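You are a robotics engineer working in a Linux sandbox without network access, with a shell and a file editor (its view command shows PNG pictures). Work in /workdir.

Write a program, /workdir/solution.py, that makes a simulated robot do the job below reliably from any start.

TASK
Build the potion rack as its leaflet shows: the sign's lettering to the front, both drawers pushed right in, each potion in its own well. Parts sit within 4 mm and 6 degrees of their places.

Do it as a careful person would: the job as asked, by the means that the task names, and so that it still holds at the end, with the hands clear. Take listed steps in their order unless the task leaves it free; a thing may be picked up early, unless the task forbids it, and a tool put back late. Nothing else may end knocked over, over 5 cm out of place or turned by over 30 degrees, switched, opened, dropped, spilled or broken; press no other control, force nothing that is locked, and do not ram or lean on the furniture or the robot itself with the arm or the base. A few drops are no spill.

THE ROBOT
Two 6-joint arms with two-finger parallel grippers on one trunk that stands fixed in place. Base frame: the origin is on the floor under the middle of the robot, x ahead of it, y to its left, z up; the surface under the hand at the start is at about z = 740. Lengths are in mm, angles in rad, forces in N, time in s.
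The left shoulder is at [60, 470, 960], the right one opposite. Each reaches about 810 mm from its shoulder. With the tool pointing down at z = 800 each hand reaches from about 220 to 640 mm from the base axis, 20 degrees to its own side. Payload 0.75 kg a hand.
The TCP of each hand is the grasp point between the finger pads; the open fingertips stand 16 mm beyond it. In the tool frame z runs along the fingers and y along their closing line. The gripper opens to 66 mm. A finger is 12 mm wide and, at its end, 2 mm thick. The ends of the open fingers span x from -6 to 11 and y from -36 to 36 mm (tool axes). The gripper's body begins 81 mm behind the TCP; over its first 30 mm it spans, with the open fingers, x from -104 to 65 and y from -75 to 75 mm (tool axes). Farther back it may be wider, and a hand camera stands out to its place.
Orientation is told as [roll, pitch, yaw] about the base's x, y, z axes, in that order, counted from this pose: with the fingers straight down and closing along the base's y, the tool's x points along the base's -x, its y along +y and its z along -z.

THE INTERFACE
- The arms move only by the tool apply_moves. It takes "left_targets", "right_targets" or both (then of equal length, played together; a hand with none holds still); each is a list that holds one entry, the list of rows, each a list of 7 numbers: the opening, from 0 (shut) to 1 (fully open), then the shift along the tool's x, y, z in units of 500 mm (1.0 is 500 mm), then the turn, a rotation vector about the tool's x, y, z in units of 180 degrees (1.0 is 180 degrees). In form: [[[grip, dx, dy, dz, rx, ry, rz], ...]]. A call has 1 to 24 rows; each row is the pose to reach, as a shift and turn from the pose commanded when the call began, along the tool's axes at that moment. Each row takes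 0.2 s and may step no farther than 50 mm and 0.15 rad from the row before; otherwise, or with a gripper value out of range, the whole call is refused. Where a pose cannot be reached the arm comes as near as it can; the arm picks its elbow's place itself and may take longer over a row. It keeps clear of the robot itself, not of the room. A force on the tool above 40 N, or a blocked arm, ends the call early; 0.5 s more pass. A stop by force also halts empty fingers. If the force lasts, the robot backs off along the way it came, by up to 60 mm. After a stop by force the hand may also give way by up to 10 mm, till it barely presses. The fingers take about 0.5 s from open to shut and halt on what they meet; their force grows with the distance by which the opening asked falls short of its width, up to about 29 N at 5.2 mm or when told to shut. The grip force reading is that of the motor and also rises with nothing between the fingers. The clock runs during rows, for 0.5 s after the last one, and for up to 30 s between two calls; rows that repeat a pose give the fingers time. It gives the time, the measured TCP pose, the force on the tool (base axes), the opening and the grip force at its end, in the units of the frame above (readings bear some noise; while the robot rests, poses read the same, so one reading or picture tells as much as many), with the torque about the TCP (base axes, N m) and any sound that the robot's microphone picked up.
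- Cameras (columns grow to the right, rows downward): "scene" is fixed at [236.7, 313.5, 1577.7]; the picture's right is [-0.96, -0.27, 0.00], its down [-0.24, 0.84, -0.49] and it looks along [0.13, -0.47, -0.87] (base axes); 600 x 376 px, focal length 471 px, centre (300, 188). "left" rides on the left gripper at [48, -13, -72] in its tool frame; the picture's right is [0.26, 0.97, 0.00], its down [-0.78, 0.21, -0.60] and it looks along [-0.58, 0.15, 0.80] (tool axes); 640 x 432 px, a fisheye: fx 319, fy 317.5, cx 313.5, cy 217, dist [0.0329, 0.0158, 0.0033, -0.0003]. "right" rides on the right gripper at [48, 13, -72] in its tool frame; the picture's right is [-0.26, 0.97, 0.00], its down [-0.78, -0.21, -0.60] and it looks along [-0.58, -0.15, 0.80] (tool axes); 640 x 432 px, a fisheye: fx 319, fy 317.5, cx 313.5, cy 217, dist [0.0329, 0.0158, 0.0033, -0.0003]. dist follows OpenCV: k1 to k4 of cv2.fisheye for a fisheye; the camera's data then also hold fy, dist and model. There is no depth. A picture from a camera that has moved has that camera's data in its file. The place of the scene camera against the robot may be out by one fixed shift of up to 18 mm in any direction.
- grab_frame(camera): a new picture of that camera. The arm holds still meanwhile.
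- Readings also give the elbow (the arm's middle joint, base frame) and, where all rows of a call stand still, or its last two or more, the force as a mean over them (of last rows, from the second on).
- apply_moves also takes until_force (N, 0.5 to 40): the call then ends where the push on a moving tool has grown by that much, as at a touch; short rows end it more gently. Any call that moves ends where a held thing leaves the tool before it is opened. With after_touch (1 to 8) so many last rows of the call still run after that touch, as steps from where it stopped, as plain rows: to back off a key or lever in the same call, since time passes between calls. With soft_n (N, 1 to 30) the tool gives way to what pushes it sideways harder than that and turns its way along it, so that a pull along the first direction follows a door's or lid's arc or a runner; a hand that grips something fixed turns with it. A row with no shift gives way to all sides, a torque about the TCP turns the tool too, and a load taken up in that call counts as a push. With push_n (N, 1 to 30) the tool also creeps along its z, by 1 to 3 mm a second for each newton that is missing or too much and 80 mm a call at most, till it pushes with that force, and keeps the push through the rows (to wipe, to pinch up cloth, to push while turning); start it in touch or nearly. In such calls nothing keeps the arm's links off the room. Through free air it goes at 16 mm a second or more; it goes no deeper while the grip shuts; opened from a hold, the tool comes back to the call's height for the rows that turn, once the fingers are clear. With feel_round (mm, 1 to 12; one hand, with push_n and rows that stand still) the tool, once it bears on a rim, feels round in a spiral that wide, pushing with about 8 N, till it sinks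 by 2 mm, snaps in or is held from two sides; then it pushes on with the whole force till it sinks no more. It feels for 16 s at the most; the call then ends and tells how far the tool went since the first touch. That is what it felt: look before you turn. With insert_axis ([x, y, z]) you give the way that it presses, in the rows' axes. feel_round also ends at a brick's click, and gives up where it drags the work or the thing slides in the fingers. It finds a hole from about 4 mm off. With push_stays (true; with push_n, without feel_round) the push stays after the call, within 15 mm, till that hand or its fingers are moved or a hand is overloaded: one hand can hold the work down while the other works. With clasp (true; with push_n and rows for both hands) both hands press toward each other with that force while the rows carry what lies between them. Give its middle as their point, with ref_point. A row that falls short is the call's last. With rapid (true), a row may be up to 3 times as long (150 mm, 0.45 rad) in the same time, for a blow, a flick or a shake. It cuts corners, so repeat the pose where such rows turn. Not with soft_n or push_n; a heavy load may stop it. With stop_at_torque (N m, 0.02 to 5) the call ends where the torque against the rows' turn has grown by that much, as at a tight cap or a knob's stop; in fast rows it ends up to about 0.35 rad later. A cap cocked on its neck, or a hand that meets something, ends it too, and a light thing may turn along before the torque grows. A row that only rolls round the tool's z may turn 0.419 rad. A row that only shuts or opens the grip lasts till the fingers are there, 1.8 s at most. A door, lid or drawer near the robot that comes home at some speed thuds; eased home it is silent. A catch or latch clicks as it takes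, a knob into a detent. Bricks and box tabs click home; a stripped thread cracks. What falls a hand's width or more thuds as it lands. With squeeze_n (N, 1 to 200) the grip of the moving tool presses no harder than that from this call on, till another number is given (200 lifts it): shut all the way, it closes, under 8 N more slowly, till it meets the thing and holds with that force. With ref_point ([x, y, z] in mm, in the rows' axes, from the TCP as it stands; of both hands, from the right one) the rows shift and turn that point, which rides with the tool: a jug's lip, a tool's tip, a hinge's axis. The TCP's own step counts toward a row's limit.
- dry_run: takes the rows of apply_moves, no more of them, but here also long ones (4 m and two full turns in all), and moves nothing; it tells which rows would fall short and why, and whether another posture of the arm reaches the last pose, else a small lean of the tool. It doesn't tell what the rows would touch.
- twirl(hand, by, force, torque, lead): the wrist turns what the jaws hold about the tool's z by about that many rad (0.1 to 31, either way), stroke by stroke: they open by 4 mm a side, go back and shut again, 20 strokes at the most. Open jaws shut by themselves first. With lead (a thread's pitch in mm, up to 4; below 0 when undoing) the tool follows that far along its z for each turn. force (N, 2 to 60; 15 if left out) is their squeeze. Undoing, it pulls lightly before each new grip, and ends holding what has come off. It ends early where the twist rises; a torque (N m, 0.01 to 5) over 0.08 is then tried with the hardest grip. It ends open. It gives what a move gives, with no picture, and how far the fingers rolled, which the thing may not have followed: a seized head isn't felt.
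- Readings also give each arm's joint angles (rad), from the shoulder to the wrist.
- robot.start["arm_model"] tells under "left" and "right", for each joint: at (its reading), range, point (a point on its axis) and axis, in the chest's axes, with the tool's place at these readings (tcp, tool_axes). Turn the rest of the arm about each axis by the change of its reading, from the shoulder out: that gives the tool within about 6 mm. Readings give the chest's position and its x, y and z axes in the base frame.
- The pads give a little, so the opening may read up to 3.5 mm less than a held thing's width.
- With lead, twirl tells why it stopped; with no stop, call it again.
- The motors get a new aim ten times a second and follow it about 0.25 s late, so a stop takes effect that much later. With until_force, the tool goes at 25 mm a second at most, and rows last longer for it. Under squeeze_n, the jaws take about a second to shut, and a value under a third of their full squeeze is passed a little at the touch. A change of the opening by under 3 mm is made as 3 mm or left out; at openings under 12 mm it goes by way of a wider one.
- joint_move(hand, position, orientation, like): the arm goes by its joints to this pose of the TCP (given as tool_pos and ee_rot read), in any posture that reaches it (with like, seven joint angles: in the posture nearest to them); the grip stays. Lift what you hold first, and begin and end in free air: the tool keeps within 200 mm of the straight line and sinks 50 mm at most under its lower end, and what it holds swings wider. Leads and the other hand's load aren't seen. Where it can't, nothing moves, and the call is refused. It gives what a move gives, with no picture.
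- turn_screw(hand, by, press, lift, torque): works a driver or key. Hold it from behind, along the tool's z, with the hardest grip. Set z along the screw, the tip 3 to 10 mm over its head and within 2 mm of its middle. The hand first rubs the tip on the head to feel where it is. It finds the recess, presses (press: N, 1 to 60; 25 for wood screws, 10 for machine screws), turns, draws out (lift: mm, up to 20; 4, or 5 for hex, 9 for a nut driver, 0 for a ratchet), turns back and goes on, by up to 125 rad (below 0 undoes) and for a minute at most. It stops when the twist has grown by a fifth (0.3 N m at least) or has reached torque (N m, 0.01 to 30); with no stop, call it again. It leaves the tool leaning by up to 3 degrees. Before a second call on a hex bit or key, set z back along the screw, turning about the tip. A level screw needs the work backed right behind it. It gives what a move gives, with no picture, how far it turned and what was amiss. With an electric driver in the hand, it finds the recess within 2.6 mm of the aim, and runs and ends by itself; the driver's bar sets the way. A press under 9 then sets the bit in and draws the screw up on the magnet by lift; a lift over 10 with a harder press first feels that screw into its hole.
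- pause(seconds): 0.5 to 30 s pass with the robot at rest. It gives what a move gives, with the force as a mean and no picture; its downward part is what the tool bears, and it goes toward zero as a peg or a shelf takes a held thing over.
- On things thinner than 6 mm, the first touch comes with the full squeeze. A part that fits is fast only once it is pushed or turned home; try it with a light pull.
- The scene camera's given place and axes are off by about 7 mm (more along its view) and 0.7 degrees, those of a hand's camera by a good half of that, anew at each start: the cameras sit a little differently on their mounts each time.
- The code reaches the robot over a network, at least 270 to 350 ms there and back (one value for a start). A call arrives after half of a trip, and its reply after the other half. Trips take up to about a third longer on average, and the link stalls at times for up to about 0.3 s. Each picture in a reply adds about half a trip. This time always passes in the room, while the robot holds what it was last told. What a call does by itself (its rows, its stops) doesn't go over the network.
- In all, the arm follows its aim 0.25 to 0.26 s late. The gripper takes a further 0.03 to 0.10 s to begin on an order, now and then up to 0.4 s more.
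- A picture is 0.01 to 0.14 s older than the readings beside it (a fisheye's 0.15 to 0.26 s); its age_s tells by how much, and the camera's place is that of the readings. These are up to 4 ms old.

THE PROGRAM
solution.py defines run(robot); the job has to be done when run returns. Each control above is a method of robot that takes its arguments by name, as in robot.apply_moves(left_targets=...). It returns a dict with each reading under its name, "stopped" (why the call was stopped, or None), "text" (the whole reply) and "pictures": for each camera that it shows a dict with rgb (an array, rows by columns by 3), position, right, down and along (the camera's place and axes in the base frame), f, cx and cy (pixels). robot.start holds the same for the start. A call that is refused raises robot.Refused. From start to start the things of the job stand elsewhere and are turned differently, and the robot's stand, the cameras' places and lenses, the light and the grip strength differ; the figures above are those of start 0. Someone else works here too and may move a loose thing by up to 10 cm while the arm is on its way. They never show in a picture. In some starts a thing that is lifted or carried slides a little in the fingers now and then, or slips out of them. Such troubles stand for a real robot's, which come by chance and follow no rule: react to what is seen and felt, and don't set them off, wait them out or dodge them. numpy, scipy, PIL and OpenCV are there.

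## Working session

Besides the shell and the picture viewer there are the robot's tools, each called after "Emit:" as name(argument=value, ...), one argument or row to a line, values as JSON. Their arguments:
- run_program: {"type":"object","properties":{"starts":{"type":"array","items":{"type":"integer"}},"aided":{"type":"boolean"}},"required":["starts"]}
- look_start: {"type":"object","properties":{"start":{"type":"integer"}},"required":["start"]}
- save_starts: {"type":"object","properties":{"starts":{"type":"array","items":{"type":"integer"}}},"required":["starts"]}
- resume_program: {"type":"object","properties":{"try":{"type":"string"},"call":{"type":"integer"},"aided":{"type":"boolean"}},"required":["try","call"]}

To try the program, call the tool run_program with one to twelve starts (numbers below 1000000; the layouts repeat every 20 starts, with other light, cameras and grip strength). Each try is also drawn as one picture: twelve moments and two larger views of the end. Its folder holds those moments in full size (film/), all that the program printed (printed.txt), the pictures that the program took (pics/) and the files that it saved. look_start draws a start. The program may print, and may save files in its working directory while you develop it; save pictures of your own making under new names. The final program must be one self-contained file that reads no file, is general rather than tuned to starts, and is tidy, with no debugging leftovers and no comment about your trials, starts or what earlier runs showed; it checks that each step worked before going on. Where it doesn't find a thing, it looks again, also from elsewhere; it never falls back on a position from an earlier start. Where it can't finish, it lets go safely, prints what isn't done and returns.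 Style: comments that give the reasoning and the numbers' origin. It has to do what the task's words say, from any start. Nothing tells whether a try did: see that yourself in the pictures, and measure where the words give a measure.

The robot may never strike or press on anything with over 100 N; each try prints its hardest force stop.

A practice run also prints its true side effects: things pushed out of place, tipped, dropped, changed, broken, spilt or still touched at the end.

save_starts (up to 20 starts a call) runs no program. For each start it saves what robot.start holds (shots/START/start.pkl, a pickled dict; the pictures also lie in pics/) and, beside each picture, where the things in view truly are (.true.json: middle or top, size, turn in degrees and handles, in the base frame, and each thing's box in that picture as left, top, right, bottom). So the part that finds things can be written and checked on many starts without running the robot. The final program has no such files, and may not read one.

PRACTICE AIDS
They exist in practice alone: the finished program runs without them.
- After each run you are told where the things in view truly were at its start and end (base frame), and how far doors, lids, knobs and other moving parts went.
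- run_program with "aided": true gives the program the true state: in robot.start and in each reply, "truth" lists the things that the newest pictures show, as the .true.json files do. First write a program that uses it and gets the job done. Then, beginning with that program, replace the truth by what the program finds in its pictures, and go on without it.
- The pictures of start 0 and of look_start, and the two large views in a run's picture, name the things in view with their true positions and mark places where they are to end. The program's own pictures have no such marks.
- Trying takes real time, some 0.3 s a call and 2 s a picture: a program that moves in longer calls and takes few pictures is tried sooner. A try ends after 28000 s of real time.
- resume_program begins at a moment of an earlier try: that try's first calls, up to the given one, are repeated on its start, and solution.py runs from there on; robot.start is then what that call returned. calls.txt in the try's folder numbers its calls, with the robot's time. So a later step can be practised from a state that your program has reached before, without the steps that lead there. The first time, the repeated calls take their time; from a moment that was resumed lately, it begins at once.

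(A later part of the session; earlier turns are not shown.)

```bash
cd /workdir && cat src/g_route.py src/h_places.py
```

```text
from f_plan import *

# ----------------------------------------------------------------------------
# Which hand takes a part how, and whether it has to change hands on the way
# ----------------------------------------------------------------------------

LIFT = 35.0  # clears the 12 mm rails and the 14 mm slots with room to spare
STAND_OFF = 60.0  # from so far back along the fingers the camera has the whole pinch in view
NEAR_OFF = 26.0  # the last stop: the fingertips are still outside the part
PEEP = 50  # an opening at which the camera sees well between the fingers
STANDS_ALONE = ("tread", "drawer", "potion")
# The turns that put a part on each of its six sides. One that has fallen among others may rest on any of them.
RESTS = [np.eye(4), turn(EX, 90), turn(EX, -90), turn(EY, 90), turn(EY, -90), turn(EY, 180)]


class Hold:
    """An arm with a grasp. The part is relabelled by twin, one of its symmetries; way is how it is fitted in.

    skew is the tool's departure from the grasp before the fingers shut.
    """

    def __init__(self, flaw, arm, grasp, twin=np.eye(4), way=None, skew=np.eye(4)):
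        self.flaw, self.arm, self.grasp, self.twin, self.way, self.skew = flaw, arm, grasp, twin, way, skew


def best_holds(bench, part, where, pairs, ways, opening):
    """For each pair of arm and grasp, the best twin and way at this pose of the part; best first.

    A way's steps are displacements, in the part's axes: the hand carries the part through them, and it
    comes or goes with open fingers at the last one.
    """
    obstacles, holds = bench.obstacles(part), []
    options = list(itertools.product(symmetries_of(part.name), ways))
    twins = np.array([twin for twin, _ in options])
    passing = np.array([[where @ step for step in way.steps] for _, way in options])
    backs = np.array([shift(z=-back) for back in (0, 25, STAND_OFF)])
    for arm, grasp in pairs:
        tools = twins @ grasp.tool
        carried = passing @ tools[:, None]
        free = carried[:, -1:] @ backs
        flaws = posture_flaw(arm, np.concatenate([free, carried[:, :-1]], 1))
        flaws = (flaws.max(1) + flaws[:, 0]) / 2 + [way.flaw(arm, apply(twin, grasp.pinch)) for twin, way in options]
        best = Hold(np.inf, arm, grasp)
        for k in np.argsort(flaws)[:12]:
            if flaws[k] < best.flaw - 0.1:
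                flaw = flaws[k] + crowding(arm, getattr(grasp, opening), free[k], obstacles)
                if flaw < best.flaw:
                    flaw += crowding(arm, int(grasp.width), carried[k, :-1], obstacles) / 2
                if flaw < best.flaw:
                    best = Hold(flaw, arm, grasp, *options[k])
        if best.flaw < np.inf:
            best.flaw += 1.5 * part.failures[arm, grasp]
            holds.append(best)
    return sorted(holds, key=lambda hold: hold.flaw)


class Upward:
    def __init__(self, where):
        self.steps = [inv(where) @ shift(z=LIFT) @ where, np.eye(4)]

    def flaw(self, arm, pinch):
        return 0.0


def pickups(bench, part, where, pairs=None):
    pairs = pairs or list(itertools.product(bench.arms, grasps_of(part.name)))
    holds = best_holds(bench, part, where, pairs, [Upward(where)], "wide")
    for hold in holds:
        hold.flaw += hold.grasp.flaw
    return sorted(holds, key=lambda hold: hold.flaw)


def awkward_pickup(bench, part, count=30000):
    """For a part that lies where the usual grasps can't get at it: the best of many drawn round them, or None.

    The fingers open less and may come askew, as the pads square the part up when they shut. The leaflet,
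    which stands up to 65 mm behind the room that is kept for it, is given 25 mm less.
    """
    def strays(*deviations):
        twists = RANDOM.normal(0, deviations, (count, 6)) * (1, 1, 1, DEG, DEG, DEG)
        return twists, np.array([shift(*PINCH) @ from_twist(twist) @ shift(*-PINCH) for twist in twists])

    obstacles = [body for body in bench.obstacles(part) if body is not bench.surroundings]
    obstacles.append(Body("surroundings", shift(25), SHAPES["surroundings"], bench.plinth))
    usual, twins = RANDOM.choice(grasps_of(part.name), count), RANDOM.choice(symmetries_of(part.name), count)
    squared = np.array([grasp.tool for grasp in usual]) @ strays(14, 0, 4, 0, 6, 0)[1]
    angles, skews = strays(0, 0, 0, 13, 0, 7)
    tools = part.pose @ twins @ squared @ skews
    passing = np.stack([tools @ shift(z=-back) for back in (0, 25, STAND_OFF)] + [shift(z=LIFT) @ tools], 1)
    flaws = np.array([posture_flaw(arm, passing).max(1) for arm in bench.arms]) + ((angles / (10 * DEG)) ** 2).sum(1)
    flaws[:, tools[:, 2, 2] > 0] = np.inf
    best = Hold(np.inf, None, None)
    for side, k in zip(*np.unravel_index(np.argsort(flaws, None), flaws.shape)):
        arm, grasp = bench.arms[side], Grasp(squared[k], usual[k].width, usual[k].flaw, usual[k].seating_flaw)
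        grasp.wide -= 5
        if flaws[side, k] >= best.flaw:
            break
        if gets_round(part.shape, grasp, skews[k]):
            flaw = flaws[side, k] + crowding(arm, grasp.wide, passing[k, :3], obstacles)
            if flaw < best.flaw:
                best = Hold(flaw, arm, grasp, twins[k], skew=skews[k])
    return best if best.arm else None


def possible_drags(bench, part):
    """The shifts by which a low part can slide. It rides up a slope of 2.5 in 6, but not up a step."""
    def room(drag):
        """With the part 3 mm up, what it lies on doesn't count."""
        return np.array([gap(part.shape, shift(*drag + 3 * EZ) @ part.pose, body.shape, body.pose)
                         for body in bench.obstacles(part)])

    needed = np.minimum(room(0 * EX), 2) - 1.5
    is_low = apply(part.pose, part.shape.corners)[:, 2].min() < BOARD_LEVEL + PLINTH_TOP + 5
    for angle in range(0, 360 * bool(is_low), 30):
        drag, step = 0 * EX, 6 * rot(EZ * angle * DEG) @ EX
        for mm in range(6, 121, 6):
            drag = next((ahead for up in (0, 1.2, 2.5) if (room(ahead := drag + step + up * EZ) > needed).all()), None)
            if drag is None:
                break
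            if mm in (30, 60, 120):
                yield drag


def useful_drags(bench, part):
    """First the drags to where a usual grasp gets at the part, the shortest first; then those toward open room."""
    drags, spot = list(possible_drags(bench, part)), next(free_spots(bench, part), bench.board.pose @ shift(-175))
    options = [(holds[0].flaw + np.linalg.norm(drag) / 5, drag) for drag in drags
               if (holds := pickups(bench, part, shift(*drag) @ part.pose))]
    way = spot[:3, 3] - apply(part.pose, part.shape.middle)
    options += [(1000 + np.linalg.norm(way - drag), drag) for drag in drags if way @ drag > 0]
    return [drag for _, drag in sorted(options, key=lambda option: option[0])]


def plan_drag(bench, part):
    """An arm, its tool's pose on top of the part, and the drag; or three times None.

    The part is touched at its middle or ahead of it, so that it follows straight.
    """
    obstacles, best = bench.obstacles(part), (np.inf, None, None)
    for drag in useful_drags(bench, part):
        steps = STAND_OFF * EZ, *np.linspace(4 * EZ, drag + 4 * EZ, 4)
        for ahead in 0, 35, 70:
            above = apply(part.pose, part.shape.wires.mean(0)) + ahead * unit(drag) + 200 * EZ
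            depth = part.shape.cast(apply(inv(part.pose), above), -part.pose[2:3, :3])[0][0]
            tilts = RANDOM.normal(0, (0.4, 0.4, 0), (40 * (depth < np.inf), 3))
            for arm, tilt, yaw in itertools.product(bench.arms, tilts, range(0, 360, 30)):
                tool = pose(above - depth * EZ, rot(tilt) @ rot(EZ * yaw * DEG) @ FINGERS_DOWN) @ shift(*-FINGERTIPS)
                tools = np.array([shift(*step) @ tool for step in steps])
                flaw = posture_flaw(arm, tools).max() + 10 * tilt @ tilt + ahead / 50
                if flaw < best[0]:
                    flaw += crowding(arm, 0, tools, obstacles) + crowding(arm, PEEP, tools[:1], obstacles)
                    best = cheapest([best, (flaw, arm, tool)])
        if best[1]:
            return *best[1:], drag
    return None, None, None


def seatings(bench, part, place, pairs):
    pairs = [(arm, grasp) for arm, grasp in pairs if grasp.seating_flaw < NEVER]
    holds = best_holds(bench, part, place.pose, pairs, place.ways, "loose")
    for hold in holds:
        hold.flaw += hold.grasp.seating_flaw
    return sorted(holds, key=lambda hold: hold.flaw)


def meeting(bench, part, giver, taker, twin):
    """The best pose of the part in the air for passing it on, with its flaw; None if the hands would clash."""
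    given, taken = giver.grasp.tool, twin @ taker.grasp.tool
    hands = [hand_shape(hold.arm.kinematics.hand_sign, hold.grasp.wide) for hold in (giver, taker)]
    room = min(gap(hands[0], given @ shift(z=-a), hands[1], taken @ shift(z=-b)) for a, b in ((0, 0), (25, 0), (0, 25)))
    if room < 12 or given[:3, 2] @ taken[:3, 2] > 0.45:
        return None
    # The hands come from their own sides. The turn about the line between them and the place are free.
    across = unit(given[:3, 2] - taken[:3, 2]) * giver.arm.kinematics.hand_sign
    other = unit(np.cross(across, np.roll(given[:3, 1], 1) + 0.1 * given[:3, 0]))
    centred = inv(pose((given[:3, 3] + taken[:3, 3]) / 2, np.column_stack([other, across, np.cross(other, across)])))
    wheres = np.array([shift(x, y, z) @ turn(EX, roll) @ turn(EY, angle) @ centred
                       for x, y, z, roll, angle in itertools.product((300, 360, 420), (-60, 0, 60), (900, 950, 1000),
                                                                     (-25, 0, 25), range(0, 360, 30))])
    flaws = (wheres[:, 2, 3] - 900) / 500 + (max(20 - room, 0) / 5) ** 2
    for hold, tool in (giver, given), (taker, taken):
        flaws = flaws + np.maximum(*(posture_flaw(hold.arm, wheres @ tool @ shift(z=-back)) for back in (0, STAND_OFF)))
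    for k in np.argsort(flaws)[:60]:
        moving = [(part.shape, wheres[k])] + [(hand, wheres[k] @ tool @ shift(z=-back))
                                              for hand, tool in zip(hands, (given, taken)) for back in (0, STAND_OFF)]
        if flaws[k] < np.inf and all(gap(*mover, body.shape, body.pose) >= FAR
                                     for mover in moving for body in bench.obstacles(part)):
            return flaws[k], wheres[k]
    return None


def free_spots(bench, part, rest=RESTS[0]):
    """Poses on the board that leave the part well clear of all else, the handiest first."""
    yaws = {"tread": (0, 30, 60, 90, 120, 150), "potion": (0,)}.get(part.kind, (0, 45, -45, 90, -90))
    rest = shift(z=-apply(rest, part.shape.corners)[:, 2].min()) @ rest
    spots = [bench.board.pose @ shift(x, y) @ turn(EZ, yaw) @ rest
             for x in range(-155, 0, 15) for y in range(-300, 301, 30) for yaw in yaws]
    spots.sort(key=lambda spot: np.hypot(spot[0, 3] - 330, spot[1, 3]))
    board = bench.board.shape
    for spot in spots:
        corners = apply(inv(bench.board.pose) @ spot, part.shape.corners)[:, :2]
        if ((corners > board.low[:2] + 3) & (corners < board.high[:2] - 3)).all() and all(
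                gap(part.shape, spot, body.shape, body.pose) > 18 for body in bench.things[1:] if body is not part):
            if gap(part.shape, shift(z=4) @ spot, board, bench.board.pose) > 3.9:
                yield spot


class Route:
    """The next moves for a part: its first hold, then straight to its seat, to the other hand or to a spot."""

    def __init__(self, flaw, first, seat=None, taker=None, meeting=None, spot=None):
        self.flaw, self.first, self.seat, self.taker, self.meeting, self.spot = flaw, first, seat, taker, meeting, spot


def direct_route(firsts, seats):
    seat_of = {(seat.arm, seat.grasp): seat for seat in seats}
    routes = [Route(first.flaw + seat.flaw, first, seat=seat) for first in firsts
              if (seat := seat_of.get((first.arm, first.grasp)))]
    return min(routes, key=lambda route: route.flaw, default=Route(np.inf, None))


def route_by_spot(bench, part, firsts, seats, best):
    """Improves on the best route by setting the part down and taking it anew."""
    def leg(holds, spot):
        before = {(hold.arm, hold.grasp): hold for hold in holds}
        options = [(there.flaw + before[there.arm, there.grasp].flaw, before[there.arm, there.grasp], there.twin)
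                   for there in pickups(bench, part, spot, list(before))]
        return cheapest(options, (np.inf, None, None))

    if part.kind in STANDS_ALONE and best.flaw > firsts[0].flaw + seats[0].flaw + 3:
        firsts, seats = ([hold for arm in bench.arms for hold in [h for h in holds if h.arm is arm][:count]]
                         for holds, count in ((firsts, 8 if best.first else 40), (seats, 8)))
        for count, spot in enumerate(free_spots(bench, part)):
            if count >= (30 if best.first else 150):
                break
            flaw, first, twin = leg(firsts, spot)
            if flaw + seats[0].flaw + 3 < best.flaw and (flaw := flaw + leg(seats, spot)[0] + 3) < best.flaw:
                best = Route(flaw, first, spot=spot @ twin)
    return best


def route_by_hands(bench, part, firsts, seats, best):
    """Improves on the best route by passing the part to the other hand. That counts as a larger flaw than a spot."""
    pairs = sorted((first.flaw + seat.flaw + 4, k, n) for k, first in enumerate(firsts[:150])
                   for n, seat in enumerate(seats) if first.arm is not seat.arm)
    twins, met = symmetries_of(part.name), 0
    for flaw, k, n in pairs[:3000]:
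        for twin in twins[::max(len(twins) // 4, 1)] if flaw < best.flaw and met < 25 else ():
            found = meeting(bench, part, firsts[k], seats[n], twin)
            met += found is not None
            if found and flaw + found[0] < best.flaw:
                taker = Hold(0.0, seats[n].arm, seats[n].grasp, twin)
                best = Route(flaw + found[0], firsts[k], taker=taker, meeting=found[1])
    return best


def best_route(bench, part, firsts, seats):
    best = route_by_spot(bench, part, firsts, seats, direct_route(firsts, seats))
    return route_by_hands(bench, part, firsts, seats, best)


def relay_route(bench, part, firsts, seats):
    """The last resort: the other hand takes the part anyhow, so long as a route leads on from there."""
    best, met = Route(np.inf, None), 0
    takers = [(first, Hold(first.flaw + grasp.flaw + 1.5 * part.failures[arm, grasp], arm, grasp, twin))
              for first in firsts[:12] for arm in bench.arms if arm is not first.arm
              for grasp in grasps_of(part.name) for twin in symmetries_of(part.name)[:2]]
    for k in np.argsort([taker.flaw for _, taker in takers] + RANDOM.uniform(0, 2, len(takers)))[:1500]:
        first, taker = takers[k]
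        found = meeting(bench, part, first, taker, taker.twin)
        if found and taker.flaw + found[0] + 4 < best.flaw:
            flaw, met = found[0] + 4 + best_route(bench, part, [taker], seats).flaw, met + 1
            if flaw < best.flaw:
                best = Route(flaw, first, taker=taker, meeting=found[1])
            if met >= (6 if best.first else 25):
                break
    return best


def plan_route(bench, part, place):
    """The best route from where the part is, lying or held, or None."""
    pairs = list(itertools.product(bench.arms, grasps_of(part.name)))
    held = [(arm, arm.grasp) for arm in bench.arms if arm.held is part]
    firsts = [Hold(0.0, *pair) for pair in held] or pickups(bench, part, part.pose)
    seats = seatings(bench, part, place, pairs + held)
    for plan in (best_route, relay_route) if firsts and seats else ():
        route = plan(bench, part, firsts, seats)
        if route.first:
            return route
    return None
from g_route import *

# ----------------------------------------------------------------------------
# The places in the rack and the ways into them
# ----------------------------------------------------------------------------


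class Way:
    """How a part is felt into an opening with 0.4 mm of play a side, by a hand that is steady to 1 mm.

    The part comes in tilted and a little aside, so that one corner is sure to dip into the opening. Dragged
    under a light push, that corner meets the opening's wall just as the rest of the part is free to drop in.
    A displacement is the pivot's shift from its place (mm) and the part's turn (degrees, a rotation vector).
    entry is the displacement at the first touch, and end the one at which the fingers let go. Each sweep
    is a direction, the shift to be reached along it, and the depth that ends it sooner. swing is the
    direction of one more sweep that is made without the push.
    """

    def __init__(self, pivot, entry, sweeps, end=(0, 0, 0, 0, 0, 0), inward=-EZ, swing=None):
        self.pivot, self.entry, self.end = (np.array(vector, float) for vector in (pivot, entry, end))
        self.sweeps, self.inward, self.swing = sweeps, inward, swing
        self.steps = [self.displaced(displacement) for displacement in (self.before(20), self.entry, self.end)]

    def before(self, mm):
        return self.entry - np.concatenate([self.inward * mm, np.zeros(3)])

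    def displaced(self, displacement):
        return pose(self.pivot + displacement[:3], rot(displacement[3:] * DEG)) @ shift(*-self.pivot)

    def displacement(self, displaced):
        return np.concatenate([apply(displaced, self.pivot) - self.pivot, rotvec(displaced[:3, :3]) / DEG])

    def flaw(self, arm, pinch):
        """Pressing on a corner twists the part in the fingers the more, the farther off to the side they hold it.
        A drag toward the arm's shoulder turns that joint's friction round, and the light push gets heavy."""
        outward = unit(EX + arm.kinematics.hand_sign * EY)
        heavy = np.mean([1 - direction @ outward for direction, *_ in self.sweeps])
        return (np.linalg.norm(np.cross(pinch - self.pivot, self.inward)) / 40) ** 2 + heavy


def plate_ways(front, back):
    """One end of the tab dips into the slot, is drawn across it, and then along it to the slot's end.

    The other end is 9.5 mm higher, which keeps it off the rim meanwhile: there it would stick.
    """
    tilt = np.arcsin(9.5 / (back - front)) / DEG
    return [Way((x, 0, 0), (-4 * end, -1.8 * side, 14, -3 * side, tilt * end, 0), [(side * EY, 3, 4)], swing=end * EX)
            for x, end in ((front, -1), (back, 1)) for side in (-1, 1)]


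def tread_ways(height):
    """The front edge is low. The sides lean by 3.3 degrees in their slots before the holes slide on the pegs."""
    return [Way((0, 0, 0), (-2, -1.3 * side, 12.6, 0, -7, 0), [(side * EY, 1.5 + height / 17, 4), (EX, 1.5, 4)],
                (0, 0, 1.2, 0, -2.5, 0)) for side in (-1, 1)]


def sign_ways():
    """First its notches drop over the forks' back prongs. Then it is drawn forward, into the forks:
    under a drag the other way the rack would tip."""
    return [Way((-3, 0, 0), (3.5, -2.5 * side, 19.5, 0, -10, 0), [(side * EY, 2.5 + 164 / 17, 4), (-EX, 2.5, 11)])
            for side in (-1, 1)]


def drawer_ways():
    """One back corner leads. 40 mm short of home the drawer stands firmly, and the fingers are still outside."""
    return [Way((42.5, 28.5 * side, 0), (-68, -2.2 * side, 2.5, 0, 0, -6 * side), [(side * EY, 2.5, 5)],
                (-42, 0, 1, 0, 0, 0), EX) for side in (-1, 1)]


def potion_ways():
    return [Way(11 * toward, (*(-2.2 * toward[:2]), 7, *(7 * np.cross(EZ, toward))), [(toward, 2.5, 4)])
            for toward in (unit(EX + EY), unit(EX - EY))]


# How far each kind of part can be from its place while it sits in it: mm along and degrees about x, y and z.
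PLAYS = {"side": (0.4, 0.4, 0.1, 3.5, 0.3, 0.7), "divider": (0.4, 0.4, 0.1, 3.5, 0.3, 1),
         "tread": (0.8, 5, 0.5, 0.4, 1, 0.7), "sign": (1.2, 8, 0.5, 0.4, 4, 0.8),
         "drawer": (0.8, 1, 0.2, 0.3, 0.3, 1.5), "potion": (1.5, 3, 0.5, 2, 2, 0.1)}


class Place:
    """Where a part belongs, in the plinth's frame, and the places of the parts that it sits on."""

    def __init__(self, plinth, title, at, ways, supports=()):
        self.plinth, self.title, self.local, self.ways, self.supports = plinth, title, shift(*at), ways, supports
        self.name = title if "potion" in title else title.split()[-1]
        self.play, self.part = np.multiply(PLAYS[title.split()[-1]], (1, 1, 1, DEG, DEG, DEG)), None

    @property
    def pose(self):
        """The place follows the parts under it within their play."""
        plinth, strays = self.plinth.pose, []
        for support in self.supports:
            if support.part:
                shape = support.part.shape
                nearest = np.clip((inv(support.local) @ self.local)[:3, 3], shape.low, shape.high)
                strays.append(apply(inv(plinth) @ support.part.pose, nearest) - apply(support.local, nearest))
        return plinth @ shift(*np.mean(strays or [np.zeros(3)], axis=0)) @ self.local


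def leaflet_steps(plinth):
    """The leaflet's steps 2 to 9 (the plinth of step 1 lies ready); left and right are as seen from the front."""
    def both(titles, x, y, z, ways, supports=()):
        return [Place(plinth, title, (x, y * side, z), ways, supports) for title, side in zip(titles, (1, -1))]

    sides = both(("left side", "right side"), 6, SIDE_Y, 6, plate_ways(-36, 34))
    lower = Place(plinth, "lower tread", (-29, 0, 56), tread_ways(48), sides)
    upper = Place(plinth, "upper tread", (15, 0, 98), tread_ways(90), sides)
    return [sides,
            [Place(plinth, "divider", (-13, 0, 6), plate_ways(-22, 22))],
            [lower],
            [upper],
            [Place(plinth, "sign", (50, 0, 150), sign_ways(), sides)],
            both(("left drawer", "right drawer"), -19.5, 33, PLINTH_TOP, drawer_ways()),
            both(("blue potion", "green potion"), 15, WELL_Y, 98 + WELL_FLOOR, potion_ways(), [upper]),
            both(("red potion", "yellow potion"), -29, WELL_Y, 56 + WELL_FLOOR, potion_ways(), [lower])]
```

```bash
cd /workdir && cat src/i_act.py src/m_job.py
```

```text
from h_places import *

# ----------------------------------------------------------------------------
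# Taking a part, passing it on and setting it down
# ----------------------------------------------------------------------------


def travel(bench, arm, tool):
    """Brings the hand to a true pose along a path that clears everything."""
    arm.resync()
    path = plan_path(bench, arm, arm.error.joints_for(tool))
    if path is None:
        raise NoWay(f"no free path for the {arm.name} arm")
    arm.trim[:] = 0
    arm.play(path)


def park(bench, arm):
    """High and off to its own side, out of the other arm's way."""
    parked = pose(arm.kinematics.shoulder + (250, -20 * arm.kinematics.hand_sign, 60), FINGERS_DOWN)
    if apart(arm.hand.pose, parked)[0] > 60:
        travel(bench, arm, parked)


def viewpoint(bench, arm, target, direction, distance):
    """The rating and the tool's pose for a view of the target from about that direction and distance."""
    random = np.random.default_rng(0)
    strays = random.normal(0, 0.25, (60, 3)) * np.linspace(0, 1.5, 60)[:, None]
    directions = unit(unit(np.asarray(direction, float)) + strays)
    cameras = []
    for along in directions:
        right = unit(np.cross(along, (0.1, 1, 0)))
        camera = pose(target - along * distance, np.column_stack([right, np.cross(along, right), along]))
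        cameras += [camera @ turn(EZ, roll) for roll in range(0, 360, 20)]
    # The fingers fill the lower half of the picture, so the target is put 15 degrees above the middle.
    tools = np.array(cameras) @ turn(EX, -15) @ inv(arm.camera.local)
    flaws = posture_flaw(arm, tools) + 10 * (1 - np.array(cameras)[:, :3, 2] @ directions[0])
    for k in np.argsort(flaws)[:40]:
        if flaws[k] < np.inf and room_at(bench, arm, arm.error.joints_for(tools[k])) > 22:
            return flaws[k], tools[k]
    return np.inf, None


def sight(bench, arm, part):
    bench.look(arm, part)
    if bench.astray:
        raise Mishap(f"the {arm.name} hand's camera doesn't see the rack where it was")
    for other in bench.parts:
        if other.doubtful and (other is part or other.place):
            raise Mishap(f"the {other.name} isn't where it was")


def close_on(bench, part, hold):
    """Comes at the part along the fingers, checking its place twice on the way, and shuts them on it."""
    arm, grasp = hold.arm, hold.grasp

    def tool(back):
        return part.pose @ hold.twin @ grasp.tool @ hold.skew @ shift(z=-back)

    arm.opening = grasp.wide
    part.failures[arm, grasp] += 1  # until it has worked
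    planned = tool(0)
    travel(bench, arm, tool(STAND_OFF))
    for _ in range(2):
        sight(bench, arm, part)
        moved_off = max(np.divide(apart(planned, tool(0)), (8, 8))) > 1
        if part.parent is None and (moved_off or any(other.doubtful for other in bench.parts)):
            raise Mishap(f"things have moved, so the grasp of the {part.name} has to be planned anew")
        if part.support[0] < 10:
            raise Mishap(f"the {arm.name} hand's camera can't see the {part.name}")
        arm.settle(tool(NEAR_OFF), 1.5, 1.0, 3)
    arm.move(tool(0), 8)
    if apart(arm.hand.pose, tool(0))[0] < 6:
        arm.settle(tool(0), 1.5, 1.0, 2)
        arm.grip(0)
    if not grasp.fits(arm.width):
        arm.grip(min(arm.width + 6, grasp.wide))
        arm.move(arm.hand.pose @ shift(z=-STAND_OFF), 10)
        raise Mishap(f"the fingers missed the {part.name}")
    part.failures[arm, grasp] -= 1


def hold_fast(part, hold):
    """The pads square the part up. What the hand missed its aim by in their plane remains."""
    arm, pinch = hold.arm, hold.grasp.tool @ shift(*PINCH)
    arm.held, arm.grasp = part, hold.grasp
    missed = to_twist(inv(part.pose @ hold.twin @ pinch) @ arm.hand.pose @ shift(*PINCH)) * (1, 0, 1, 0, 1, 0)
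    part.attach(arm.hand, pinch @ from_twist(missed) @ shift(*-PINCH), PINCH)
    part.leave_place()


def has_slid(arm):
    """Whether the part has left its grasp by more than the plan's clearances allow. If so, notes the real grasp."""
    grasp, real = arm.grasp, inv(arm.held.local)
    if max(np.divide(apart(grasp.tool, real), (4, 5))) < 1:
        return False
    arm.grasp = Grasp(real, grasp.width, grasp.flaw, grasp.seating_flaw)
    return True


def let_go(arm):
    """Opens the fingers a little and draws them back the way they came."""
    part, where = arm.held, arm.held.pose
    arm.held = None
    if part.parent is arm.hand:
        part.lay(where, 1.5, 2)
    arm.grip(arm.grasp.loose)
    arm.move(arm.hand.pose @ shift(z=-STAND_OFF), 10)


def pick_up(bench, part, hold):
    arm = hold.arm
    park(bench, bench.other(arm))
    close_on(bench, part, hold)
    part.origin = part.pose @ hold.twin
    hold_fast(part, hold)
    arm.move(shift(z=LIFT) @ arm.hand.pose, 8)
    sight(bench, arm, part)


def hand_over(bench, part, giver, taker, meeting):
    travel(bench, giver, meeting @ inv(part.local))
    sight(bench, giver, part)
    part.doubt = part.doubt + spread(3, 1, shift(*part.shape.middle))  # the two hands' errors differ by about so much
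    close_on(bench, part, taker)
    hold_fast(part, taker)
    let_go(giver)
    sight(bench, taker.arm, part)
    park(bench, giver)


def put_down(bench, arm, spot):
    part = arm.held
    travel(bench, arm, shift(z=LIFT) @ spot @ inv(part.local))
    sight(bench, arm, part)
    arm.move(shift(z=6) @ spot @ inv(part.local), 10)
    postures = arm.line(spot @ inv(part.local), 2)
    arm.play(postures)
    arm.play(postures[-1:], force=-2 * EZ)
    let_go(arm)
    part.lay(shift(z=spot[2, 3] - part.pose[2, 3]) @ part.pose, 2, 3)
    sight(bench, arm, part)


def lay_aside(bench, arm):
    """Sets a held part down at a free spot, upright or else flat; if its grasp allows neither, where it came from."""
    part = arm.held
    flat = sorted(RESTS, key=lambda rest: np.ptp(apply(rest, part.shape.corners)[:, 2]))[:2]
    for rest in RESTS[:part.kind in STANDS_ALONE] + flat:
        for spot in itertools.islice(free_spots(bench, part, rest), 60):
            for hold in pickups(bench, part, spot, [(arm, arm.grasp)]):
                return put_down(bench, arm, spot @ hold.twin)
    travel(bench, arm, shift(z=LIFT) @ part.origin @ inv(part.local))
    lower_to_touch(arm)
    part.doubtful = True


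def drag_clear(bench, part):
    """Drags a part that no grasp gets at into the open, by the shut fingertips on its top. False if there's no way."""
    arm, tool, drag = plan_drag(bench, part)
    if arm is None:
        return False
    park(bench, bench.other(arm))
    arm.opening, planned = PEEP, part.pose
    travel(bench, arm, shift(z=STAND_OFF) @ tool)
    sight(bench, arm, part)
    arm.grip(0)
    tool = shift(*(part.pose - planned)[:3, 3]) @ tool
    arm.settle(shift(z=8) @ tool, 1.5, 1.0, 3)
    arm.play(arm.line(tool, 3))
    # A dragging hand lags by about 8 mm. The friction of this push stays under the 10 N that shift the board.
    arm.play([arm.q] * 3 + arm.line(shift(*drag + 8 * unit(drag)) @ tool, 4), force=-6 * EZ)
    part.lay(shift(*drag) @ part.pose, 8, 8)
    part.doubtful = bench.astray = True  # if the part has snagged, the board has come along
    arm.move(shift(z=STAND_OFF) @ arm.hand.pose, 10)
    return True


def lower_to_touch(arm):
    """Lowers a held part, however it sits in the fingers, until it bears on something, and lets go."""
    try:
        arm.move(shift(z=BOARD_LEVEL - arm.hand.pose[2, 3]) @ arm.hand.pose, 4, until_force=8)
    except Mishap:
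        pass  # that was the touch
    let_go(arm)
from l_stock import *

# ----------------------------------------------------------------------------
# The job
# ----------------------------------------------------------------------------


def departure(part, place):
    """How far a part's middle is from its place (mm) and by how much it is turned (degrees).

    What the rack itself rules out is the pictures' error, of up to 3 mm, and doesn't count: no part sinks below
    its place, none is down in its opening and yet to one side, and a drawer in its bay can only be too far out.
    """
    relative = inv(place.plinth.pose @ place.local) @ part.pose
    off = apply(relative, part.shape.middle) - part.shape.middle
    if in_bay(part, place):
        return max(-off[0], 0), 0.0
    distance = np.linalg.norm(off - np.clip(off, -3, (3, 3, 0)))
    if part.kind == "potion":
        # It either stands straight or wedges at over 10 degrees, so its hard-to-see tilt is given 2 degrees.
        return distance, np.arccos(min(relative[2, 2], 1)) / DEG - 2
    return distance, min(apart(twin, relative)[1] for twin in symmetries_of(part.name))


def sits(part, place):
    """Well inside the task's 4 mm and 6 degrees, which leaves room for the pictures' error."""
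    return not part.doubtful and max(np.divide(departure(part, place), (2.8, 4.5))) < 1


def in_bay(part, place):
    off = to_twist(inv(place.pose) @ part.pose)
    return part.kind == "drawer" and (np.abs(off + (25, 0, 0, 0, 0, 0)) < (31, 6, 5, 0.12, 0.12, 0.2)).all()


def measure(bench, part, views):
    """Measures a part in the rack without taking for granted that it sits: a wedged one looks much the same.

    Gives the number of its edge points that are in view.
    """
    middle = shift(*part.shape.middle)
    count, share = refit(part, views, bench.things, spread(2, 2, middle), spread(2.5, 5, middle), 7)
    # In plain view, a plate has over nine tenths of its edge points, and the other parts have seven tenths.
    part.doubtful = count >= 20 and share < (0.8 if count >= 70 and part.kind not in STANDS_ALONE else 0.45)
    part.lay(part.pose, 1, 1)
    return count


def look_at_rack(bench, arms, target, side):
    """A view from the front and from one side, as a list that is empty if no hand gets there."""
    arm = go_to_see(bench, arms, target, (1, 0.6 * side, -1), 240)
    return [bench.look(arm)] if arm else []


def sits_from_two_sides(bench, part, place):
    views, arm = [bench.last_view], min(bench.arms, key=lambda arm: apart(arm.hand.pose, place.pose)[0])
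    views += look_at_rack(bench, [arm], apply(part.pose, part.shape.middle), arm.kinematics.hand_sign)
    measure(bench, part, views)
    return sits(part, place)


def settle_in(part, place):
    """From now on the part counts as built in."""
    part.relabel(min(symmetries_of(part.name), key=lambda twin: apart(part.pose @ twin, place.pose)[1]))
    place.part, part.place = part, place
    part.keep_to_place()


def in_the_way(bench, part, place):
    """The other loose parts that lie in a place or in the way into it."""
    passing = [place.pose @ step for step in (*place.ways[0].steps, np.eye(4))]
    return [other for other in bench.parts if other is not part and not other.place
            and min(gap(part.shape, where, other.shape, other.pose) for where in passing) < 3]


def take_anyhow(bench, parts):
    """Picks up one of these parts, to be laid aside or passed on, or else drags one clear. False if neither works."""
    for part in parts:
        if hold := next(iter(pickups(bench, part, part.pose)), None) or awkward_pickup(bench, part):
            pick_up(bench, part, hold)
            has_slid(hold.arm)
            return True
    return any(drag_clear(bench, part) for part in parts)


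def follow(bench, route, part, place):
    arm = route.first.arm
    if not arm.held:
        pick_up(bench, part, route.first)
        if has_slid(arm):
            return
    if route.seat:
        seat(bench, part, route.seat, place)
    elif route.taker:
        hand_over(bench, part, arm, route.taker, route.meeting)
    else:
        put_down(bench, arm, route.spot)


def advance(bench, places):
    """Takes the next step toward filling one of these open places."""
    holder = next((arm for arm in bench.arms if arm.held), None)
    loose = [holder.held] if holder else [part for part in bench.parts if not part.place]
    pairs = [(part, place) for place in places for part in loose if part.name == place.name]
    for part, place in pairs * (not holder):
        if max(np.divide(departure(part, place), (8, 12))) < 1 and sits_from_two_sides(bench, part, place):
            return settle_in(part, place)
        if part.doubtful:
            raise Mishap(f"the {part.name} doesn't look right")
        if in_bay(part, place):
            return push_drawer(bench, part, place)
    # A part that has been taken before comes first: it may lie awkwardly, and what is built next could shut it in.
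    for group in ([pair for pair in pairs if (pair[0].origin is None) == untouched] for untouched in (False, True)):
        blockers = {pair: in_the_way(bench, *pair) for pair in group}
        options = [(route, *pair) for pair in group if not blockers[pair] and (route := plan_route(bench, *pair))]
        if options:
            return follow(bench, *min(options, key=lambda option: option[0].flaw))
        if holder:
            return lay_aside(bench, holder)
        if take_anyhow(bench, dict.fromkeys(sum(blockers.values(), []) + [part for part, _ in group])):
            return
    neighbours = [other for other in loose if other.kind in STANDS_ALONE and other.name != places[0].name
                  and any(gap(part.shape, part.pose, other.shape, other.pose) < FAR for part, _ in pairs)]
    if not take_anyhow(bench, neighbours):
        for part, _ in pairs:
            part.doubtful = True  # it may not lie quite as it seems
        bench.in_vain(f"no hand can get at the {places[0].name}")


def inspect(bench, steps):
    """Measures what has been built afresh, from two sides. Gives the places whose parts don't sit.

    They count as open again, unless later steps have been built round them.
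    """
    middle, faulty = apply(bench.plinth.pose, (-10, 0, 80)), []
    views = look_at_rack(bench, bench.arms, middle, 1) + look_at_rack(bench, bench.arms, middle, -1)
    built = [[place for place in step if place.part] for step in steps]
    for k, place in ((k, place) for k, step in enumerate(built) for place in step):
        part, before = place.part, place.part.pose
        # Under 50 points, as the drawers leave of the divider, are too few to overrule its earlier check.
        if measure(bench, part, views) >= 50 and not sits(part, place):
            faulty.append(place)
            if part.kind in ("sign", "drawer", "potion") or not any(built[k + 1:]):
                part.leave_place()
                continue
        part.local, part.doubtful = before, False
        part.keep_to_place()
    return faulty


def build(bench, steps):
    """Works through the leaflet's steps. After a mishap it takes stock and goes on from what it finds."""
    turns = collections.Counter()
    find_missing(bench, find_rack(bench))
    while True:
        places = tuple(next(filter(None, ([place for place in step if not place.part] for step in steps)), []))
        # A part takes up to five turns of this loop. If it takes many more, the fault may lie in the rack.
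        turns[places] += 1
        if turns[places] > (35 if places else 5):
            raise Stuck("too many tries")
        try:
            take_stock(bench)
            if places and turns[places] % 9:
                advance(bench, places)
            elif not (faulty := inspect(bench, steps)) and not places:
                return
            elif not places and all(place.part for place in faulty):
                raise Stuck("not seen to sit: " + ", ".join(place.title for place in faulty))
        except Mishap as mishap:
            print(mishap)


def withdraw(bench):
    """Sets down whatever is still held, if possible where it was taken from, and takes the hands away."""
    for arm in bench.arms:
        for action in (lambda: get_clear(bench, arm), lambda: arm.held and put_down(bench, arm, arm.held.origin),
                       lambda: arm.held and lower_to_touch(arm), lambda: park(bench, arm)):
            try:
                action()
            except Mishap as mishap:
                print(mishap)


def run(robot):
    bench = Bench(robot)
    steps = leaflet_steps(bench.plinth)
    try:
        build(bench, steps)
        print("the rack is built")
    except (Stuck, Mishap) as reason:
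        print("giving up:", reason)
        for place in itertools.chain(*steps):
            if not place.part:
                print("not in place:", place.title)
    withdraw(bench)
```

```bash
cd /workdir && cat src/l_stock.py; sed -n '/def board_solids/,/def finger_solids/p' src/b_shapes.py; sed -n '/def sign_solids/,/^def drawer/p' src/b_shapes.py
```

```text
from k_seat import *

# ----------------------------------------------------------------------------
# Taking stock: at the start, and after every mishap
# ----------------------------------------------------------------------------

# Points in the plinth's frame and the directions from which to look at them. The first two show the two
# groups of parts, and with the rest the views take in the whole board and the bench beside it.
ROUND = (((0, 200, 30), (0.5, 0, -1)), ((-10, -220, 0), (0.5, 0, -1)), ((-100, -60, 0), (0, 0, -1)),
         ((-10, -220, 0), (0.2, 0.6, -1)), ((60, -120, 0), (0.2, 0.3, -1)), ((-80, -360, 0), (0, 0, -1)),
         ((-100, 100, 0), (0, 0, -1)), ((0, 200, 30), (0.3, -0.6, -1)), ((60, 120, 0), (0.2, -0.3, -1)),
         ((-40, 360, 0), (0, 0, -1)), ((-100, -500, 0), (0, 0, -1)), ((-100, 500, 0), (0, 0, -1)))


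def go_to_see(bench, arms, target, direction, distance=320):
    """Brings the best placed of these hands to a view of the target. Gives that arm, or None if none can."""
    arms = [arm for arm in arms if not arm.held] or arms
    options = [(*viewpoint(bench, arm, target, direction, distance), arm) for arm in arms]
    _, tool, arm = cheapest(options)
    if tool is None:
        return None
    try:
        park(bench, bench.other(arm))
        arm.opening = 0 if arm.held else OPENING
        travel(bench, arm, tool)
    except NoWay:
        return None
    return arm


def find_rack(bench):
    """Anchors the frame on the plinth and tells each arm where it stands against it. Gives the two views."""
    views = []
    for arm in bench.arms[::-1]:
        picture = bench.robot.start["pictures"][arm.name]
        elsewhere = [(0, 0), (-60, -120), (-60, 120), (60, -200), (60, 200)]
        bench.calibrate_camera(arm, picture)
        has_moved = arm.aim_is_exact  # then that picture is stale
        seen = None if has_moved else see_plinth(arm, bench.view(arm, picture))
        while seen is None:
            if not elsewhere:
                raise Stuck(f"the {arm.name} hand's camera doesn't find the plinth")
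            if go_to_see(bench, [arm], apply(bench.plinth.pose, (*elsewhere.pop(0), 0)), (0.4, 0, -1), 360):
                picture = bench.picture(arm)
                seen = see_plinth(arm, bench.view(arm, picture))
        if not views:
            bench.plinth.local = shift(*seen[:2, 3], BOARD_LEVEL) @ turn(EZ, np.arctan2(seen[1, 0], seen[0, 0]) / DEG)
        arm.error.unanchor(bench.plinth.pose[:3, 3])
        arm.error.learn(arm.q, bench.plinth.pose @ inv(seen) @ arm.hand.pose, spread(3, 0.5))
        views.append(bench.look(arm, picture=picture))
    return views


def seek(bench, search, part, tumbled, reach):
    """Tries the part's last pose, the rails, its places in the rack, and all within reach (mm) of where it was."""
    area = bench.plinth.pose[:2, 3] + np.array([(-230, -600), (230, 600)])
    likely = [(bench.board.pose @ shift(x, y) @ turn(EZ, yaw + half), 1)
              for name, x, y, yaw, _ in RAILS for half in (0, 180) if name == part.name]
    if part.drift is not None:
        likely += [(shift(z=up) @ place.pose, 5) for step in leaflet_steps(bench.plinth) for place in step
                   for up in (0, 8) if place.name == part.name]
        middle = apply(part.pose, part.shape.middle)[:2]
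        area = np.clip(middle + [[-reach], [reach]], *area)
        likely = [(part.pose, 4)] + [(where, lean) for where, lean in likely if within(area, where[:2, 3])]
    elif search.find(part, likely):
        return True
    likely += search.suggestions(part.name, area, RESTS[:1], 0, False)
    # A fallen part may lie flat, across a rail or another part, on the rack's pegs, or lean on the rack.
    for lean, perched in ((0, False), (10, False), (6, True), (25, True)) * tumbled:
        likely += search.suggestions(part.name, area, RESTS, lean, perched)
    return search.find(part, likely)


def search_in(bench, views):
    return Search(views, bench.board, [bench.stand, *(body for body in bench.things[1:] if body.parent is None)])


def borne_out(bench, part, views):
    """From afar a part can look much the same upside down. So it is sought once more, in close views from two sides."""
    middle = apply(part.pose, part.shape.middle)
    for side in 1, -1:
        arm = go_to_see(bench, bench.arms, middle, (0.5, 0.9 * side, -1), 210)
        views = views + ([bench.look(arm)] if arm else [])
    return seek(bench, search_in(bench, views[-4:]), part, True, 35)


def find_missing(bench, views=()):
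    """Looks from ever more places until all parts are known: round where a part was, then all over the bench."""
    views, first_time = list(views), not bench.parts
    sights = [(apply(part.pose, part.shape.middle), direction) for part in bench.missing[:1] if not first_time
              for direction in ((0.3, 0, -1), (0.4, 0.6, -1), (0.4, -0.6, -1))]
    sights += [(apply(bench.plinth.pose, target), direction) for target, direction in ROUND]
    for count, (target, direction) in enumerate(sights, 1):
        arm = go_to_see(bench, bench.arms, target, direction)
        views = views[-4:] + ([bench.look(arm)] if arm else [])
        if arm and count >= 2:
            search = search_in(bench, views)
            for part in list(bench.missing):
                last = part.local
                found = seek(bench, search, part, not first_time or count > 4, 170 if count <= 3 else 1000)
                if found and (first_time or borne_out(bench, part, views)):
                    bench.regain(part)
                else:
                    part.local = last
            if not bench.missing:
                return
    bench.in_vain("can't find the " + " and the ".join(part.name for part in bench.missing))


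def get_clear(bench, arm):
    """Draws a hand that is close to things away from them."""
    if room_at(bench, arm, arm.q) < 10:
        arm.trim[:] = 0
        arm.play(np.linspace(arm.q, way_out(bench, arm, arm.q), 6)[1:])


def find_in_hand(bench, arm):
    """Finds a part that has swung round in the fingers, for which it takes the other hand's view from the side."""
    part, other = arm.held, bench.other(arm)
    if arm.hand.pose[2, 3] < BOARD_LEVEL + 170:  # its far end may still rest on something
        arm.play(np.linspace(arm.q, raised(arm, arm.q, 90), 10)[1:])
    bench.parts.remove(part)
    views = [bench.look(arm)]
    bench.parts.append(part)
    middle, across = apply(arm.hand.pose, PINCH), arm.hand.pose[:3, 1]
    outward = unit(middle - other.kinematics.shoulder)
    options = [viewpoint(bench, other, middle, outward + side * across, distance)
               for side in (1, -1) for distance in (240, 320, 420)]
    _, tool = cheapest(options)
    if tool is not None:
        other.opening = OPENING
        travel(bench, other, tool)
        bench.parts.remove(part)
        views.append(bench.look(other))
        bench.parts.append(part)
    pinch, before = arm.grasp.tool @ shift(*PINCH), part.local
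    part.local = inv(arm.grasp.tool)
    doubt, strays = spread((3, 1, 3), (2, 6, 2), pinch), spread((5, 0, 5), (0, 35, 0), pinch)
    count, share = refit(part, views, bench.bodies, doubt, strays, 60)
    park(bench, other)
    part.doubtful &= count < 20 or share < 0.6
    part.attach(arm.hand, inv(before if count < 20 or share < 0.6 else part.local), PINCH)
    if part.doubtful:
        raise Mishap(f"can't make out how the {part.name} sits in the fingers")


def regain_bearings(bench):
    """The board has been pushed, or a hand isn't where it seems. Each arm finds the rack again from above."""
    for arm in bench.arms:
        if go_to_see(bench, [arm], bench.plinth.pose[:3, 3], (0.6, 0, -1), 380):
            arm.error.unanchor(bench.plinth.pose[:3, 3])
            bench.look(arm)


def take_stock(bench):
    """Finds out what the hands still hold, gets them clear, and finds again whatever isn't where it was."""
    for arm in bench.arms:
        part = arm.held
        if part:
            arm.grip(0)
            if not arm.grasp.fits(arm.width):
                print(f"the {part.name} has slipped out")
                arm.held, part.doubtful = None, True
                for other in bench.parts:
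                    if other.parent is None and not other.place:
                        other.lay(other.pose, 2, 2)  # it may have been hit
                part.lay(shift(z=BOARD_LEVEL - apply(part.pose, part.shape.corners)[:, 2].min()) @ part.pose, 5, 5)
        get_clear(bench, arm)
    if bench.astray:
        regain_bearings(bench)
    for arm in bench.arms:
        if part := arm.held:
            bench.look(arm, part)
            if part.support[1] < UNSWUNG:
                find_in_hand(bench, arm)
            has_slid(arm)
    for part in [part for part in bench.parts if part.doubtful and part.parent is None]:
        bench.lose(part)
    if bench.missing:
        find_missing(bench)
def board_solids():
    """The board, with its rails and the stops at the plinth's corners."""
    rails = []
    for name, x, y, yaw, length in RAILS:
        where, half = shift(x, y) @ turn(EZ, yaw + 90 * (name == "sign")), 6 if name == "sign" else 7
        rails += [moved(where, box(about(0, length), about(side * half, 5), (0, 12), "wood")) for side in (-1, 1)]
    stops = [box(about(x * 73, 28), about(y * 88, 28), (0, 8), "wood") for x in (-1, 1) for y in (-1, 1)]
    return [box((-175, 125), (-330, 330), (-8, 0), "board")], rails + stops


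def unexplored_solids():
    """Where loose parts may stand before they have been seen; a side, the tallest, is 164 mm high."""
    return [box((-200, 140), (-360, 360), (0, 170), "wood")]


def ground_solids():
    return [box((-210, 160), (-270, 270), (-9, -8), "mat"), box((-230, 420), (-900, 550), (-50, -9), "bench")]


def surroundings_solids():
    """Room that is left alone, in the rack's frame: the bench, the leaflet's place and a towel's."""
    leaflet = [box((back, 420), (-480, 480), (z, z), "wood")[0] for back, z in ((140, -9), (280, 270))]
    return [box((-260, 420), (-700, 700), (-60, -9), "wood"), (*leaflet, "wood"),
            box((40, 240), (-640, -345), (-9, 70), "wood")]


def stand_solids():
    """The robot's own stand and the arms' bases, from between the shoulders.

    The robot keeps its hands off an edge that is 115 mm ahead and 127 below; 10 mm are added to spare.
    """
    return [box((-400, 125), (-800, 800), (-300, -117), "black"),
            *(box((-100, 100), about(y, 200), (-117, 60), "black") for y in (-470, 470))]


def finger_solids(side):
def sign_solids():
    """The top is half an ellipse. Two notches straddle the sides' posts."""
    angles = np.linspace(0, np.pi, 11)
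    outline = [(88, 8), *zip(88 * np.cos(angles), 25.5 + 14.5 * np.sin(angles)), (-88, 8)]
    notch = about(SIDE_Y, PLATE + PLAY)
    return [([(-3, y, z) for y, z in outline], [(3, y, z) for y, z in outline], "sign"),
            *(box((-3, 3), y, (0, 8), "sign") for y in ((-88, -notch[1]), (-notch[0], notch[0]), (notch[1], 88))),
            box((-3 - PATCH, -3), (-55, 55), (5, 32), "label")]


def drawer_solids():
```

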